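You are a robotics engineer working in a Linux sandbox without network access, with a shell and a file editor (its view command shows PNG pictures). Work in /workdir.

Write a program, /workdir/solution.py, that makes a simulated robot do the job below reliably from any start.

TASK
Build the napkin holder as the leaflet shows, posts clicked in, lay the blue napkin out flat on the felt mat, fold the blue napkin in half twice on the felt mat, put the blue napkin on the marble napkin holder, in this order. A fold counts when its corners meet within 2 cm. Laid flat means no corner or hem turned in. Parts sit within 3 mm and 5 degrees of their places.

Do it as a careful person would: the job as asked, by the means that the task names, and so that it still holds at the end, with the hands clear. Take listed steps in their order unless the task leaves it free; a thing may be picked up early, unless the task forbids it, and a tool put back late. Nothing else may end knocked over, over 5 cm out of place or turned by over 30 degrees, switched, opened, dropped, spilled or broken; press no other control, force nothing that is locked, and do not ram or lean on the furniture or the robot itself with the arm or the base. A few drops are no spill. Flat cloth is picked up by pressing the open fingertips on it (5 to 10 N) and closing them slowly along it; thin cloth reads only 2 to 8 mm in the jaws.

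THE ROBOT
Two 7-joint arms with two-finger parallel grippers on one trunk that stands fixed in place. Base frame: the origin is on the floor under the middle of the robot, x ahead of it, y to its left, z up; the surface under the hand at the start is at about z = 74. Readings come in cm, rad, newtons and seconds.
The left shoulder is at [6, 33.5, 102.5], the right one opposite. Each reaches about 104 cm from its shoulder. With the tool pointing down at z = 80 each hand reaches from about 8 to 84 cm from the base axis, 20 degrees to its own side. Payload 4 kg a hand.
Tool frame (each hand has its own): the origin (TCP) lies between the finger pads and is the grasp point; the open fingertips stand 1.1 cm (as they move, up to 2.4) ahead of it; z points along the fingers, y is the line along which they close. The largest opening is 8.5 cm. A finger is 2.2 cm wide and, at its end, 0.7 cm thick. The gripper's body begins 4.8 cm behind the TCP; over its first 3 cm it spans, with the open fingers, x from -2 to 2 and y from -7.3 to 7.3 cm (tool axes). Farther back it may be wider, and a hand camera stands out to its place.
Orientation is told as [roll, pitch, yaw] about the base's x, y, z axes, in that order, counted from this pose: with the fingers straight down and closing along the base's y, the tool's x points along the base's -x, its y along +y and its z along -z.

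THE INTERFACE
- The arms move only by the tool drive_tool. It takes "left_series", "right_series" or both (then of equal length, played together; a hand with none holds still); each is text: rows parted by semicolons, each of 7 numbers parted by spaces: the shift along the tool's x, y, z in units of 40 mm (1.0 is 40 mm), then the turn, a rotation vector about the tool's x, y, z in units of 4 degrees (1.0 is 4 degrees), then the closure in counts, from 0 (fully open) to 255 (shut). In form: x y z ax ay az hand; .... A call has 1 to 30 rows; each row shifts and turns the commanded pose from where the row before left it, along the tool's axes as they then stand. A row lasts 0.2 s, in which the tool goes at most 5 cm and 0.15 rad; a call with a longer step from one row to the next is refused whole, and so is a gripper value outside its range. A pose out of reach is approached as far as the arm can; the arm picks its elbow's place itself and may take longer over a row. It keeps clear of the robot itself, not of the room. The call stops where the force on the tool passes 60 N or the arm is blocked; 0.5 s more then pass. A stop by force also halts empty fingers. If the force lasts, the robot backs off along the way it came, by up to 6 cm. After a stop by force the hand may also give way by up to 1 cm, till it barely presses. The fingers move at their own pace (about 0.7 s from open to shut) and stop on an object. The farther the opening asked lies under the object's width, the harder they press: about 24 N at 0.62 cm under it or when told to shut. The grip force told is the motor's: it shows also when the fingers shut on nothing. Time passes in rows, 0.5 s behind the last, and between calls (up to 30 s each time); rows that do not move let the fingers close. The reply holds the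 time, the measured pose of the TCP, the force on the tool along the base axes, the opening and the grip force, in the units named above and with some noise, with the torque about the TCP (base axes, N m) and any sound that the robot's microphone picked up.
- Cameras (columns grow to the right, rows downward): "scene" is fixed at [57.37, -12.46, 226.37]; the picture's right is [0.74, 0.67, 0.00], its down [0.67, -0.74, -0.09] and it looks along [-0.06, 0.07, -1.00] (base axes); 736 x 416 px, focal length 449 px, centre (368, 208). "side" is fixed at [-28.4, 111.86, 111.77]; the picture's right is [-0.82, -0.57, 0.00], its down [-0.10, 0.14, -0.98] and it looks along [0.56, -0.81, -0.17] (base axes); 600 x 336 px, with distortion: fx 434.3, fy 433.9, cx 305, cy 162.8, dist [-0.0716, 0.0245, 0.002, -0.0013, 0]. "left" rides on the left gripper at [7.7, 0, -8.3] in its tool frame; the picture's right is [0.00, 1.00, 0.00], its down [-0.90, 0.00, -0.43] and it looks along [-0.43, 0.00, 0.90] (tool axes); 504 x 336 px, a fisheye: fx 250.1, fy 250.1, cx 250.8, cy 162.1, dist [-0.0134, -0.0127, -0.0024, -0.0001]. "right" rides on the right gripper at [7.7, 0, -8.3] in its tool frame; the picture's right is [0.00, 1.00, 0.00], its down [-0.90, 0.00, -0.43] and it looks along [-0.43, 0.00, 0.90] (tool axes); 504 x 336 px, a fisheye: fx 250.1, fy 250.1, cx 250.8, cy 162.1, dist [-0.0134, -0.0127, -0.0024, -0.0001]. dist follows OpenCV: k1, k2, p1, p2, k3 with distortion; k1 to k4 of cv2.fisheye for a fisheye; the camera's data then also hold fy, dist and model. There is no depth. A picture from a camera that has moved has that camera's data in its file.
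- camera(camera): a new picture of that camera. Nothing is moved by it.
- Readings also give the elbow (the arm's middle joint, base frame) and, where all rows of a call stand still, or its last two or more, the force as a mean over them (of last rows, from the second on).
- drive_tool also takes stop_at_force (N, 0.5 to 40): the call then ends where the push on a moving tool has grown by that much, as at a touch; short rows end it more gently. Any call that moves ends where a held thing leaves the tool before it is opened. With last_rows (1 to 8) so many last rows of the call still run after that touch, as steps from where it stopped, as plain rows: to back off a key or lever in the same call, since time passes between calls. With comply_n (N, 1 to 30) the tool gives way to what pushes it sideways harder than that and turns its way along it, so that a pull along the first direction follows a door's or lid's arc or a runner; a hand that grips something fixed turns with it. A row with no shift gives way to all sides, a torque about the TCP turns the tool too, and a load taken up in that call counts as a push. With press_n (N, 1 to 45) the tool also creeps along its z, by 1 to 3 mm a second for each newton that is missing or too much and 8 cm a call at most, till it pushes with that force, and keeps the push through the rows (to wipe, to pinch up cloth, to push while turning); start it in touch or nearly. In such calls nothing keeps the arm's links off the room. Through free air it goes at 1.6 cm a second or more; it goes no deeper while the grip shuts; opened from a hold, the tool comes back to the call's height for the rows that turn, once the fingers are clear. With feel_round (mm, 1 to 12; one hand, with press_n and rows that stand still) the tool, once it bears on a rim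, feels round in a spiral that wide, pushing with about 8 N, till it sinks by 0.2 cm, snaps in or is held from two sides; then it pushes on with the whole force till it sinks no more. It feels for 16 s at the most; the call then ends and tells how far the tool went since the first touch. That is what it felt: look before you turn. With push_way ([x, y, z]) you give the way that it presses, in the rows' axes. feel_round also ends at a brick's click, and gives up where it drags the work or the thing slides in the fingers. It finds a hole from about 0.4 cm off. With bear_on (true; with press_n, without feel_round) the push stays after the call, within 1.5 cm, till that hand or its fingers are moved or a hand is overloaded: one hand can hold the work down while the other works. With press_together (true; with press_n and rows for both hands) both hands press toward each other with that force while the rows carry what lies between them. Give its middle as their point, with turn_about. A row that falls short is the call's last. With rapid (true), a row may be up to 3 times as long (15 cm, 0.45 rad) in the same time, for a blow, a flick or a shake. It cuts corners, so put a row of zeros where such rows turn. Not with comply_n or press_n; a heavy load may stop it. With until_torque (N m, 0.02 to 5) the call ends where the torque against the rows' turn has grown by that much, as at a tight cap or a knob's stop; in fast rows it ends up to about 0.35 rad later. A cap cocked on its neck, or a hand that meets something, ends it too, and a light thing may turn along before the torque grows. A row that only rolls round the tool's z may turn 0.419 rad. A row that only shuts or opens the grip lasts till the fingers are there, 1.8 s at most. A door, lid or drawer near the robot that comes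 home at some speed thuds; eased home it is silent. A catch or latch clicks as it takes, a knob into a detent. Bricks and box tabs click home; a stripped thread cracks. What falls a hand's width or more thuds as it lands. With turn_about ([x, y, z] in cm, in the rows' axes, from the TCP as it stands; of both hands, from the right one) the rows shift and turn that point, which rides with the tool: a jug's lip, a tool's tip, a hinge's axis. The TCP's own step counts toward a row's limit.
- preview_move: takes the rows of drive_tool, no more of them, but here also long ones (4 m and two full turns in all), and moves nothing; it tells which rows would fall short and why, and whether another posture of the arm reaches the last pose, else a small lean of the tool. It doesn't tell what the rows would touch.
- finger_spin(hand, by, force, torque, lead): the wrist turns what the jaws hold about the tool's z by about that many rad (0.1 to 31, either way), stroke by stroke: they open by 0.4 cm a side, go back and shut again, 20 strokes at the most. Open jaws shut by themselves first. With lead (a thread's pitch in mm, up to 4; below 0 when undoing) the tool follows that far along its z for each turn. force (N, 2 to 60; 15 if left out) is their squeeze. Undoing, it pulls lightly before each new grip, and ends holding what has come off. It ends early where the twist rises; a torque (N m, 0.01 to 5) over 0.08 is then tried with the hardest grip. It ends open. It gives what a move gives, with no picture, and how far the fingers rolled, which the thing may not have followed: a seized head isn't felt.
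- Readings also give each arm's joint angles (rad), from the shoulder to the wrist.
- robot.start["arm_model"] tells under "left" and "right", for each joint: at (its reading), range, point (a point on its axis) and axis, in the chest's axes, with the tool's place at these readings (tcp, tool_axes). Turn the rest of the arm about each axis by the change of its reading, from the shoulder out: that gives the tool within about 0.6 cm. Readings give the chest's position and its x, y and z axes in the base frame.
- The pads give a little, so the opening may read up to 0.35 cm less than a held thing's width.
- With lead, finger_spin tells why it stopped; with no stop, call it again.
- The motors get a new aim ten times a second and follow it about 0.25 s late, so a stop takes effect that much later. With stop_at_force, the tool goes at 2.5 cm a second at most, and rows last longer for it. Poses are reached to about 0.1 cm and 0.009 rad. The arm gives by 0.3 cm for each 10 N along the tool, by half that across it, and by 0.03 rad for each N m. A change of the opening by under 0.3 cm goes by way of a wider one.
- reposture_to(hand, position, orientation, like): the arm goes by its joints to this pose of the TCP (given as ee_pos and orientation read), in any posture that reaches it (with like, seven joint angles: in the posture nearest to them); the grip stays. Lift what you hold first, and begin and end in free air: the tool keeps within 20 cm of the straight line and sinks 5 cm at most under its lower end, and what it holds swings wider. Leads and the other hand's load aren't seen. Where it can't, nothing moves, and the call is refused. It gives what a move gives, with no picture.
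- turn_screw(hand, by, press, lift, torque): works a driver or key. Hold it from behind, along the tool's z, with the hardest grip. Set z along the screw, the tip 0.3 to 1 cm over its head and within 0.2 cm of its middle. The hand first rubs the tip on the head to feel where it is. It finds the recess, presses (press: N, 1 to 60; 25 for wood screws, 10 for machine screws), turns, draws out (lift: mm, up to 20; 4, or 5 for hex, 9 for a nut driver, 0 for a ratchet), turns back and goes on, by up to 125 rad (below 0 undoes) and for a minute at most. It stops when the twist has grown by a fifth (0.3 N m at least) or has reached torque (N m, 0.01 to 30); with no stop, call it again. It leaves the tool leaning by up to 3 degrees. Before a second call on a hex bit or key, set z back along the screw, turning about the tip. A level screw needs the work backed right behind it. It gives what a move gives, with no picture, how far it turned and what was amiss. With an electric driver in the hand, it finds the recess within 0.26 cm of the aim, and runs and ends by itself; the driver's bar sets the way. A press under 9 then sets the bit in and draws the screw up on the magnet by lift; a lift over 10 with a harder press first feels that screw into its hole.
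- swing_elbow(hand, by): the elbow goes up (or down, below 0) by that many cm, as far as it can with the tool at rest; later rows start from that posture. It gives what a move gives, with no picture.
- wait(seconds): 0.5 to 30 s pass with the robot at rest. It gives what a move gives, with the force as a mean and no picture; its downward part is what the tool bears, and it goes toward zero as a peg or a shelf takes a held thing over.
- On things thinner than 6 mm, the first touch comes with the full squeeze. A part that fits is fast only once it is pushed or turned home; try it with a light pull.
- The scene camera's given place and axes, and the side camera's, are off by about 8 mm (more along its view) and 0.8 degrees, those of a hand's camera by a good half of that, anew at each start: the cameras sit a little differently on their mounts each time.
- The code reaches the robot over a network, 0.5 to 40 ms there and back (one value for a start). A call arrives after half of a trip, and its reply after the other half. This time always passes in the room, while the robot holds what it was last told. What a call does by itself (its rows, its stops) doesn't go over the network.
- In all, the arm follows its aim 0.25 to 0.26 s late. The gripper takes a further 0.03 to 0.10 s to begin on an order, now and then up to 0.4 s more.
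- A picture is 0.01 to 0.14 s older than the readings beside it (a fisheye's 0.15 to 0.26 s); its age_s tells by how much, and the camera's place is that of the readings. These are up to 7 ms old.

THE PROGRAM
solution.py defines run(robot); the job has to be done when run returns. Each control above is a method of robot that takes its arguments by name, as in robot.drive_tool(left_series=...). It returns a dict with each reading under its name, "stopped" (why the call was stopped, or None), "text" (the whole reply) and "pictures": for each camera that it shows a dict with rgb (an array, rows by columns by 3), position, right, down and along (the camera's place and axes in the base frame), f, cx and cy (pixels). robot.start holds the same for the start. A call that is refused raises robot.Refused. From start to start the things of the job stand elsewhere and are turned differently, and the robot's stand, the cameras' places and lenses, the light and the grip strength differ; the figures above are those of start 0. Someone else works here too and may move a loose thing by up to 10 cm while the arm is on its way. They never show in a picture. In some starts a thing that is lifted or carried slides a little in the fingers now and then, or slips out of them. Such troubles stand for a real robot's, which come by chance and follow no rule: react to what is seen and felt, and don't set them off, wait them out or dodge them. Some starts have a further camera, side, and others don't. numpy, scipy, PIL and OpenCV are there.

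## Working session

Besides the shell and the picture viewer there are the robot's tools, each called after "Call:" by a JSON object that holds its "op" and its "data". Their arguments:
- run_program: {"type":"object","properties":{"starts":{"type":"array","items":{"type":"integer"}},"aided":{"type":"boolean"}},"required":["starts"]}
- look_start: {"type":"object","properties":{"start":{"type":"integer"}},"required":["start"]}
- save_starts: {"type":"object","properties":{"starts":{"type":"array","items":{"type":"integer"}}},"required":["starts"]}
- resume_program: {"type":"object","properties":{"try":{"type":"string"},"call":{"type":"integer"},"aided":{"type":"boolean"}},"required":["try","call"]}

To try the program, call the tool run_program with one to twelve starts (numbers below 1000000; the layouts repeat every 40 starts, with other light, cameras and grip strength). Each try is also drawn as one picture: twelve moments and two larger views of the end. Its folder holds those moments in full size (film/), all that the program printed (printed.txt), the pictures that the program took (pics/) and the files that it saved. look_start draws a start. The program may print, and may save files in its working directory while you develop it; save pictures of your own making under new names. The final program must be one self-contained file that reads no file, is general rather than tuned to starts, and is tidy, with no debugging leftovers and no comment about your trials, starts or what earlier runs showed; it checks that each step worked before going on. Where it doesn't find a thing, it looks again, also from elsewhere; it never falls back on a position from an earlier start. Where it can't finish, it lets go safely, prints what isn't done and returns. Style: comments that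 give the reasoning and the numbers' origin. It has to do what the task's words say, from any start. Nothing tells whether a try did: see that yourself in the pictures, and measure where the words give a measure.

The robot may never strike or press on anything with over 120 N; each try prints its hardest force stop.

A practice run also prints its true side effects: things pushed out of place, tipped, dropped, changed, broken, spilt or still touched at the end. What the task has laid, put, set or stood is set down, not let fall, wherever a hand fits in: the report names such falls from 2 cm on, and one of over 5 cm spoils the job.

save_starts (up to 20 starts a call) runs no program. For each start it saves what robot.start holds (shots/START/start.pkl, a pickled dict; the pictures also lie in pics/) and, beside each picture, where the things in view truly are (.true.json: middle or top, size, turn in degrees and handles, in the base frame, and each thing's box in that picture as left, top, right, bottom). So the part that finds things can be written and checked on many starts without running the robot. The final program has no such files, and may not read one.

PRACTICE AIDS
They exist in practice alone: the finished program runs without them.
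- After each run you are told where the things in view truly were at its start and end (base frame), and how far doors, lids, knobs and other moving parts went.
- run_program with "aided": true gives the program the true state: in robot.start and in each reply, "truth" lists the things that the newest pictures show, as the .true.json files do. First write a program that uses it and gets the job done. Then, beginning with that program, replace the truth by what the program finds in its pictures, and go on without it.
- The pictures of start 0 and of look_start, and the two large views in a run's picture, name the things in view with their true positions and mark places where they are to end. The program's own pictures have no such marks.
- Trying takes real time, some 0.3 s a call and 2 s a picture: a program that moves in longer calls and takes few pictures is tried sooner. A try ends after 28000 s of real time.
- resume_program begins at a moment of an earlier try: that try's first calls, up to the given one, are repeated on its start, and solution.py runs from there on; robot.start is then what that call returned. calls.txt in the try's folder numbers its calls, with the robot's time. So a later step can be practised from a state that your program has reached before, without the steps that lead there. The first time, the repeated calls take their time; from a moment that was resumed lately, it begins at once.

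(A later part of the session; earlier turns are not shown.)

View /workdir/tmp/a.png

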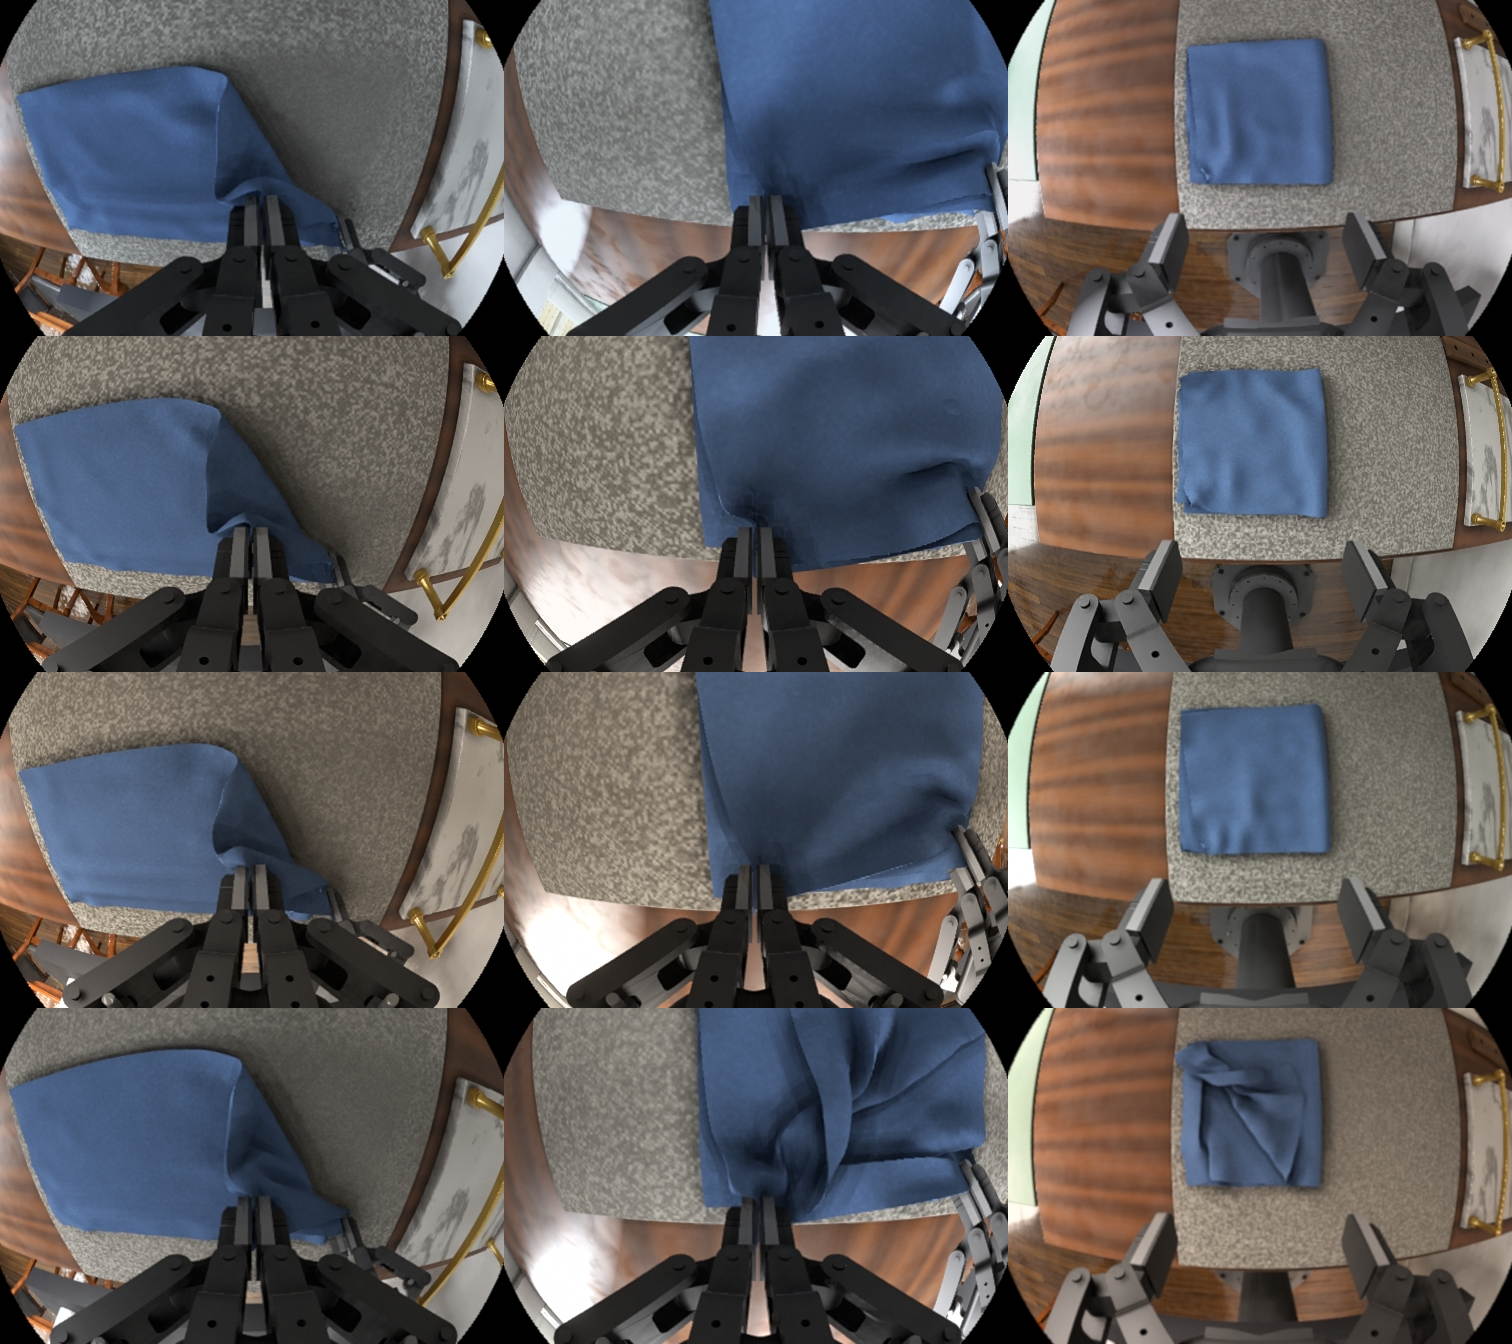

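```bash
cd /workdir; wc -l src/*.py; cat dev/B.sh; cat dev/m17.py; cat src/80_run.py
```

```text
    79 src/10_head.py
   236 src/20_motion.py
    21 src/25_cloth_motion.py
   188 src/30_vision.py
   298 src/35_parts.py
   105 src/37_outline.py
   121 src/40_work.py
   500 src/50_holder.py
   471 src/60_spread.py
   235 src/70_fold.py
    64 src/80_run.py
  2318 total
#!/bin/bash
cd /workdir; cat src/[1-8]*.py dev/spy.py dev/$1.py > solution.py; python -c "import solution"

LIMIT=1400; WALL=2450; DETAIL=1
def exp_put(self, outline):
    arms, holder = self.arms, self.bench.holder
    if not self.clamp_back(outline): raise TimeUp()
    start, yaw = self.fingertips("right"), outline.box.yaw
    lifted = [(start + at(outline.box.left * left, up), tool(yaw)) for left, up in ((1, 3.5), (2, 8.5))]
    lifted += [(at(self.mat.place(-3, 3), MAT_Z + 15), tool(yaw)), (at(holder.place(0, 24), 100), tool(holder.yaw))]
    if not self.follow([{"right": tips(*pose)} for pose in lifted], 10, rest=2): raise TimeUp()
    note('STAGE', gaps_now(0))
    order=[[(0,0),(0,1),(1,1),(1,0)],[(1,0),(1,1),(0,1),(0,0)],[(0,1),(0,0),(1,0),(1,1)],[(1,1),(1,0),(0,0),(0,1)]][SEED//2%4]
    for i,(flip,low) in enumerate(order):
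        sg=-1 if flip else 1
        axes = tool(holder.yaw + sg*math.pi / 2)
        def over(ahead, z, lean=0.0): return at(holder.place(ahead, 0.7*sg), z), tilt(axes, -holder.ahead, lean * DEG)
        first=[over(-8,102), over(-22, 100, 25), over(-22, 80 if low else 86.5, 25)]
        second=[over(-16,79,15),over(-10,78.5,5),over(3.8, MARBLE_Z + 1)] if low else [over(-13, 86.5, 10), over(-8, 86), over(-2, 82), over(3.8, MARBLE_Z + 1)]
        if not self.follow([{"right": tips(*pose)} for pose in first], 18, rest=2): raise TimeUp()
        note('HANG',flip,low,gaps_now(0))
        if not self.follow([{"right": tips(*pose)} for pose in second], 7, rest=2): raise TimeUp()
        SPY.camera(camera='right')
        note('VAR',flip,low,i,self.bench.robot.n,self.fingertips('right'),gaps_now(0))
        if i<3:
            if not self.follow([{"right": tips(*pose)} for pose in (over(-1,86),over(-4,102))], 18): raise TimeUp()
    position = arms.aim["right"][0]
    arms.play({"right": [(position + at(holder.ahead * ahead, up), tilt(axes, -holder.ahead, lean * DEG), grip_for(opening))
                         for ahead, up, lean, opening in ((0.5, 0.2, 7, 1.2), (1.2, 0.5, 14, 1.8), (1.8, 1.4, 15, 2), (2.6, 2.7, 15, 2),
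                                                          (3.6, 4, 15, 2), (4.8, 5, 15, 2), (6, 6, 15, 2), (7, 7.5, 15, 2))]}, lambda: True)
    del self.side["right"]
    outline = self.on_holder(); self.is_folded(outline, (HALF, HALF)); raise TimeUp()
Folder.put_on_holder=exp_put
_sf=Folder.second_fold
def sf(self,o):
    r=_sf(self,o)
    if not r: raise TimeUp()
    return r
Folder.second_fold=sf
def main(robot):
    global SEED,HEM_FLAP
    SEED=int(round(robot.start['left_ee_pos'][0]*100+robot.start['right_ee_pos'][1]*100))%8
    HEM_FLAP=(3.4,4.8)[SEED%2]; note('SEED',SEED,HEM_FLAP)
    real_run(robot); note('END',robot.n)


# ---------------------------------------------------------------------------------------------
# The job
# ---------------------------------------------------------------------------------------------

STEPS = ("build the holder", "lay the napkin flat", "fold it once", "fold it twice", "put it on the holder")


class Job:
    def __init__(self, robot):
        self.bench, self.done = Bench(robot), 0  # how many of the steps stand done
        self.fitter = self.cloth = None

    def work(self):
        bench = self.bench
        bench.get_ready()
        bench.survey()
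        for self.fitter in (PostFitter(bench), RailFitter(bench)):
            self.fitter.fit_all()
        note('BUILT', bench.robot.n, bench.arms.state['clock'])  # DEV
        bench.find_base()
        bench.park("right")
        bench.true_camera("left")
        for _ in range(5):
            self.done = 1
            if self.handle_napkin():
                return
            self.cloth.let_go()
            if self.done == 4:
                self.cloth.fetch_back()
        raise Failed("the napkin did not keep its folds")

    def handle_napkin(self):
        """One go at the napkin. Each step looks at what it did; after a miss, all starts from laying it flat."""
        self.cloth = Spreader(self.bench)
        outline = self.cloth.spread()
        note('FLAT', self.bench.robot.n, self.bench.arms.state['clock'])  # DEV
        self.done, self.cloth = 2, Folder(self.bench)
        for step in (self.cloth.first_fold, self.cloth.second_fold, self.cloth.put_on_holder):
            outline = step(outline)
            if not outline:
                return False
            self.done += 1
        return True

    def stand_back(self):
        """Put down whatever is still held, and take the hands away."""
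        if self.cloth:
            self.cloth.let_go()
        elif self.fitter and self.fitter.holds(0.5):
            self.fitter.set_down()
        for hand in HANDS:
            self.bench.park(hand)


def run(robot):
    job = Job(robot)
    for part in (job.work, job.stand_back):
        try:
            part()
        except (Failed, robot.Refused) as trouble:
            print("Stopped:", trouble)
    print("Not done: " + ", ".join(STEPS[job.done:]) if job.done < len(STEPS) else "All steps are done.")
```

```bash
cd /workdir; cat src/70_fold.py
```

```text
# ---------------------------------------------------------------------------------------------
# Folding the napkin and putting it on the holder
# ---------------------------------------------------------------------------------------------

HALF = EDGE / 2
HEM_FLAP, BACK_FLAP = 3.4, 6.3  # so much cloth stands up between the jaws when they clamp the hems or the back
ELBOW_OUT = -0.5  # the third joint with the elbow swung outward
BEYOND = 1.4  # so far outside the edge the second finger waits


class Folder(Cloth):
    """A pinch takes the upper layer alone. To hold several, one hand pins them with one finger, the other
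    hand raises their edge against that finger, and the second finger shuts on them: a clamp."""

    def is_folded(self, outline, size):
        """Whether the napkin is a clean rectangle of this size.

        A layer that falls short by some length leaves the other one longer by half of it. One that
        is turned back shows its edges inside. A hand that still holds on dents and rumples its own end.
        """
        edges = outline.inner_edges
        for hand in self.side:
            edges = edges[np.linalg.norm(edges - self.fingertips(hand)[:2], axis=1) > 9]
        note('FOLDED?', self.bench.robot.n, outline.size, outline.share * EDGE ** 2 / np.prod(size), np.abs(outline.strays).max(), len(edges), napkin(), fold_gaps())  # DEV
        return (np.all(outline.size < np.array(size) + (1.5, 1.5 if size[1] < EDGE else 1.15)) and outline.share * EDGE ** 2 > 0.92 * np.prod(size)
                and len(edges) < 10 and (bool(self.side) or np.abs(outline.strays).max() < 1.25))

    def first_fold(self, outline):
        """Lift the napkin by the middles of its side hems: both halves hang alike, and are drawn down as one.

        The crease ends on the far side, and the right hand keeps its end. Returns the outline, or None.
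        """
        arms, mat, box = self.arms, self.mat, outline.box
        spots = {}
        for hand in HANDS:
            hem = outline.nearest((outline.end(1, SIDE[hand]) + outline.end(-1, SIDE[hand])) / 2)
            spots[hand] = (hem - box.left * SIDE[hand] * 1.3, tool(box.yaw + math.pi / 2))
            self.side[hand] = 0.0
        self.bench.rise("right", 92)
        arms.move({hand: (at(xy, 95), axes) for hand, (xy, axes) in spots.items()})
        arms.straighten("right", ELBOW_OUT)  # for the second fold, the left arm has to reach in under it
        self.pinch(spots)
        if not all(map(self.holds_firmly, HANDS)):
            self.unpinch(HANDS)
            return None
        span, axes = self.span(), tool(mat.yaw + math.pi / 2)
        crease = max(60 - mat.middle[0], 1.5)  # where both hands reach the second fold, with the hems on the mat
        aside = np.clip(mat.local(self.bench.holder.middle)[1] + 38.3, 1.3, 5)  # and the knuckles keep off the holder

        def both(ahead, height):
            return {hand: tips(at(mat.place(ahead, aside + SIDE[hand] * span / 2), MAT_Z + height), axes) for hand in HANDS}

        # The way down runs flat enough to keep the hems trailing, so that they can't curl under.
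        if not (self.follow([both(0, 10), both(0, 20), both(crease - 22, 20)], 12, rest=4)
                and self.follow([both(crease - back, height) for back, height in ((20, 16), (14, 9), (6, 3.5), (0, 0.7))],
                                10, rest=2)):
            return None
        self.slip_off("left", mat.ahead, 2.5)
        outline = self.overview("left", mat.place(crease - 15, 3), 100)
        return outline if self.is_folded(outline, (HALF, EDGE)) else None

    def slip_off(self, hand, direction, length, climb=0.0):
        """Open a hand while it moves on, so that the trailing finger doesn't push the cloth back."""
        position, axes = self.arms.aim[hand]
        self.arms.play({hand: [(position + at(direction, climb) * s, axes, grip_for(min(2 * s, 2.0)))
                               for s in np.arange(0.5, length + 0.1, 0.5)]}, lambda: True)
        self.lift_off([hand])
        del self.side[hand]

    def pin(self, hand, edge, inward, flap, axes, feed):
        """Bear on all layers with the inner finger, `flap` from their edge; the other one just clears the felt.

        The finger first slides inward by `feed` and takes the upper layer along, which has the
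        shorter way round it when the edge is raised.
        """
        opening = flap + BEYOND
        axes = tilt(axes, inward, -0.18 / opening)
        self.land({hand: (edge + inward * (flap - opening / 2 - feed), axes)}, opening, 2, hover=3.5)
        self.arms.shift(hand, at(inward * feed, 0), speed=2, press_n=2)
        self.arms.go(hand, rest=3, press_n=5.5, bear_on=True)
        note('PINNED', gaps_now(0))  # DEV

    def clamp(self, hand, inward, flap):
        """Shut the outer finger on the layers that stand up beside the pinning one."""
        arms, opening = self.arms, flap + BEYOND
        position, axes = arms.aim[hand]
        self.side[hand], path = 0.0, []
        for k in np.r_[np.linspace(0, 1, 3 + round(1.2 * opening))[1:], 1, 1, 1]:
            rise = tip_ahead(opening * (1 - k)) - tip_ahead(opening) + 0.25 * k ** 2
            path.append((position + at(inward * k * opening / 2, rise), axes, grip_for(opening * (1 - k))))
        arms.play({hand: path}, lambda: True)
        if arms.state[hand + "_grasp_force"] < 14:  # fingertips that rub on the felt can stall
            arms.shift(hand, UP * 0.15)
        self.squeeze([hand])
        note('SHUT', arms.opening("left"), arms.opening("right"), gaps_now(1))  # DEV
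        return self.holds(hand)

    def second_fold(self, outline):
        """Carry the right half over onto the left one, by the crease's end and both near corners."""
        arms = self.arms
        near_right, near_left = outline.end(-1, -1), outline.end(-1, 1)
        hem = Frame(near_right, heading(near_left - near_right) - math.pi / 2)
        width, left, ahead = norm(near_left - near_right), at(hem.left, 0), at(hem.ahead, 0)
        pin, held = at(hem.place(2.4, HEM_FLAP), MAT_Z + 0.1), self.fingertips("right")

        def turned(part):
            """The right hand turns half round with its end of the crease; at first it leans away from the left one."""
            return tilt(tool(hem.yaw + math.pi * (0.5 - part)), hem.ahead, -10 * DEG * (1 - part))

        def clamping(askew, trailing=0):
            """The left hand leans back, under the right forearm."""
            return tilt(tool(hem.yaw + askew, 20 * DEG), -hem.left, trailing * DEG)

        # The jaws stand askew toward the corner, as far as the arm reaches, so that the corner rises with the hem.
        askew = next((a for a in np.array([25, 20, 15]) * DEG
                      if arm_shape("left", *tips(pin - left * 2.5, clamping(a)))[0] < 72.3), 10 * DEG)
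        inward, flap = way(hem.yaw + math.pi / 2 + askew), HEM_FLAP / math.cos(askew) + 0.4
        arms.straighten("left", ELBOW_OUT / 2, 0.3)
        arms.go("right", *tips(held + UP * 0.6, turned(0)), speed=8)
        arms.go("left", *tips(at(hem.place(2.4, 18), MAT_Z + 4), clamping(askew), grip_for(flap + BEYOND)))
        self.pin("left", pin[:2] - inward * flap, inward, flap, clamping(askew), 1.0)
        reach = norm(pin - held)  # the right hand swings round the pin and keeps the cloth taut
        raised = [{"right": tips(pin + left * s + UP * z + ahead * math.sqrt(reach ** 2 - s ** 2 - z ** 2), turned(part))}
                  for s, z, part in ((-0.5, 4, 0), (2.5, 7.5, 0.2), (5.5, 9, 0.4), (9 - (HEM_FLAP - 2.8) / 2, 8, 0.5))]
        if not (self.follow(raised, 8, rest=2) and self.clamp("left", inward, flap)):
            self.side.setdefault("left", 0.0)
            return None
        # Each grip goes to its mirror image. The left hand soon lets its fingers trail, which takes
        # its wrist out of the right arm's way.
        starts = {"left": pin[:2], "right": held[:2]}
        ends = {hand: xy + hem.left * (width + 0.3 - 2 * hem.local(xy)[1]) for hand, xy in starts.items()}
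        goals = []
        for k, height, part, skew, trailing in ((0.25, 7.5, 0.5, 0.5, 12), (0.5, 9.5, 0.65, 0, 18), (0.75, 5.5, 0.9, -0.6, 23),
                                                (0.92, 2.4, 1, -1, 25), (1, 1.7, 1, -1, 25)):
            places = {hand: at(starts[hand] + (ends[hand] - starts[hand]) * k, MAT_Z + height) for hand in HANDS}
            places["right"] -= ahead * 1.2 * min(1, (part - 0.5) * 2)  # the ridge in its jaws has turned round too
            leans = [tilt(turned(part), way(outward("right", places["right"])), lean * DEG) for lean in range(0, 31, 5)]
            goals.append({"left": tips(places["left"], clamping(askew * skew, trailing)),
                          "right": tips(places["right"], min(leans, key=lambda axes: strain("right", *tips(places["right"], axes))))})
        if not self.follow(goals, 10, rest=2):
            return None
        note('DOWN2', self.bench.robot.n, HEM_FLAP, askew / DEG, gaps_now(1))  # DEV
        self.slip_off("left", hem.left, flap, 0.35)
        self.slip_off("right", hem.ahead, 2.5)
        self.bench.park("right")
        self.bench.find_base()
        outline = self.overview("left", hem.place(7, width * 0.75), 94)
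        return outline if self.is_folded(outline, (HALF, HALF)) else None

    def clamp_back(self, outline):
        """Clamp all four layers with the right hand; the left one raises the back by its near end."""
        arms, box = self.arms, outline.box
        back = outline.nearest((outline.end(-1, -1) + outline.end(1, -1)) / 2) + box.ahead * 0.5
        spot = outline.nearest(outline.end(-1, -1) + box.ahead * 2.0) + box.left * (2.6 - PINCH / 2)
        helping, holding = tilt(tool(box.yaw + math.pi, -25 * DEG), box.left, 3 * DEG), tool(box.yaw, -5 * DEG)
        arms.straighten("left", SWIVEL["left"], 0.3)
        arms.go("left", *tips(at(spot, MAT_Z + 7), helping, grip_for(PINCH)))
        arms.go("right", *tips(at(back - box.left * 12 + box.ahead * 3, MAT_Z + 14), holding, 0))
        self.pin("right", back, box.left, BACK_FLAP, holding, 1.5)
        # The inner finger pushes a little toward the hems, or the pinch would draw the upper layer from them.
        self.side["left"] = 0.0
        self.pinch({"left": (spot, helping)}, 5, at(box.left, 0) * (PINCH / 2 + 0.6))
        note('HELP', gaps_now(0))  # DEV
        start = arms.aim["left"][0]
        raised = [{"left": (start + at(box.left * left + box.ahead * ahead, up), None)}
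                  for left, ahead, up in ((0.3, 0.2, 2), (1.5, 0.6, 3.8), (3.1, 1.0, 4.6))]
        clamped = self.follow(raised, 6, rest=2) and self.clamp("right", box.left, BACK_FLAP)
        self.side.setdefault("right", 0.0)
        arms.go("left", grip=grip_for(2.5), rest=1)
        del self.side["left"]
        arms.shift("left", at(-box.ahead * 2.5, 3), speed=12)
        arms.shift("left", at(box.left * 12, 3), speed=15)  # out from under the right arm
        self.bench.park("left")
        return clamped

    def put_on_holder(self, outline):
        """Carry the folded napkin by its back to the holder and draw it down on the marble. True if it lies well.

        Cloth catches on the rails, so it comes in between the near posts. It first hangs beyond the
        table, whose edge then turns all its hems back alike.
        """
        arms, holder = self.arms, self.bench.holder
        if not self.clamp_back(outline):
            return False
        start, yaw, line = self.fingertips("right"), outline.box.yaw, 0.7  # the open side spreads wider
        lifted = [(start + at(outline.box.left * left, up), tool(yaw)) for left, up in ((1, 3.5), (2, 8.5))]
        lifted += [(at(self.mat.place(-3, 3), MAT_Z + 15), tool(yaw)), (at(holder.place(0, 24), 100), tool(holder.yaw))]
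        axes = tool(holder.yaw + math.pi / 2)

        def over(ahead, z, lean=0.0, left=line):
            return at(holder.place(ahead, left), z), tilt(axes, -holder.ahead, lean * DEG)

        for way_points, speed in ((lifted, 10), ([over(-22, 100, 25), over(-22, 86.5, 25)], 15),
                                  ([over(-13, 86.5, 10), over(-8, 86), over(-2, 82), over(3.8, MARBLE_Z + 1)], 7)):
            if not self.follow([{"right": tips(*pose)} for pose in way_points], speed, rest=2):
                return False
            note('STAGE', gaps_now(0))  # DEV
        note('DOWN3', self.bench.robot.n, gaps_now(1))  # DEV
        # The hand wipes forward as it rises, so that the flap falls that way.
        position = arms.aim["right"][0]
        arms.play({"right": [(position + at(holder.ahead * ahead, up), tilt(axes, -holder.ahead, lean * DEG), grip_for(opening))
                             for ahead, up, lean, opening in ((0.5, 0.2, 7, 1.2), (1.2, 0.5, 14, 1.8), (1.8, 1.4, 15, 2), (2.6, 2.7, 15, 2),
                                                              (3.6, 4, 15, 2), (4.8, 5, 15, 2), (6, 6, 15, 2), (7, 7.5, 15, 2))]},
                  lambda: True)
        del self.side["right"]
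        outline = self.on_holder()
        return bool(outline) and self.is_folded(outline, (HALF, HALF)) and np.abs(holder.local(outline.rim)).max() < MARBLE_HALF

    def on_holder(self):
        """The outline of what lies on the marble."""
        holder = self.bench.holder
        self.bench.rise("right", 92)
        view = self.bench.look_at("right", at(holder.middle, MARBLE_Z), 96, holder.yaw, 20 * DEG, 0)
        outline = find_napkin([view], holder.middle, 20, MARBLE_Z + 0.3)
        note('PUT', outline and holder.local(outline.box.middle), outline and outline.box.yaw / DEG)  # DEV
        return outline

    def fetch_back(self):
        """If the napkin lies on the holder, bring it to the mat again."""
        holder = self.bench.holder
        self.bench.park("left")
        for depth in (0.0, 1.5, 3.0):
            outline = self.on_holder()
            cells = outline.cells[np.abs(holder.local(outline.cells)).max(1) < 9] if outline else []
            if len(cells) * 0.15 ** 2 < 25:
                return
            xy = holder.place(*np.clip(holder.local(cells.mean(0)) + (depth, 0), -4, 4))
            self.side["right"] = 0.0
            self.arms.go("right", *tips(at(xy, 90), tool(holder.yaw), grip_for(PINCH)))
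            self.pinch({"right": (xy, tool(holder.yaw))})
            if self.holds("right"):
                self.draw_out("right")
            self.release(["right"])
```

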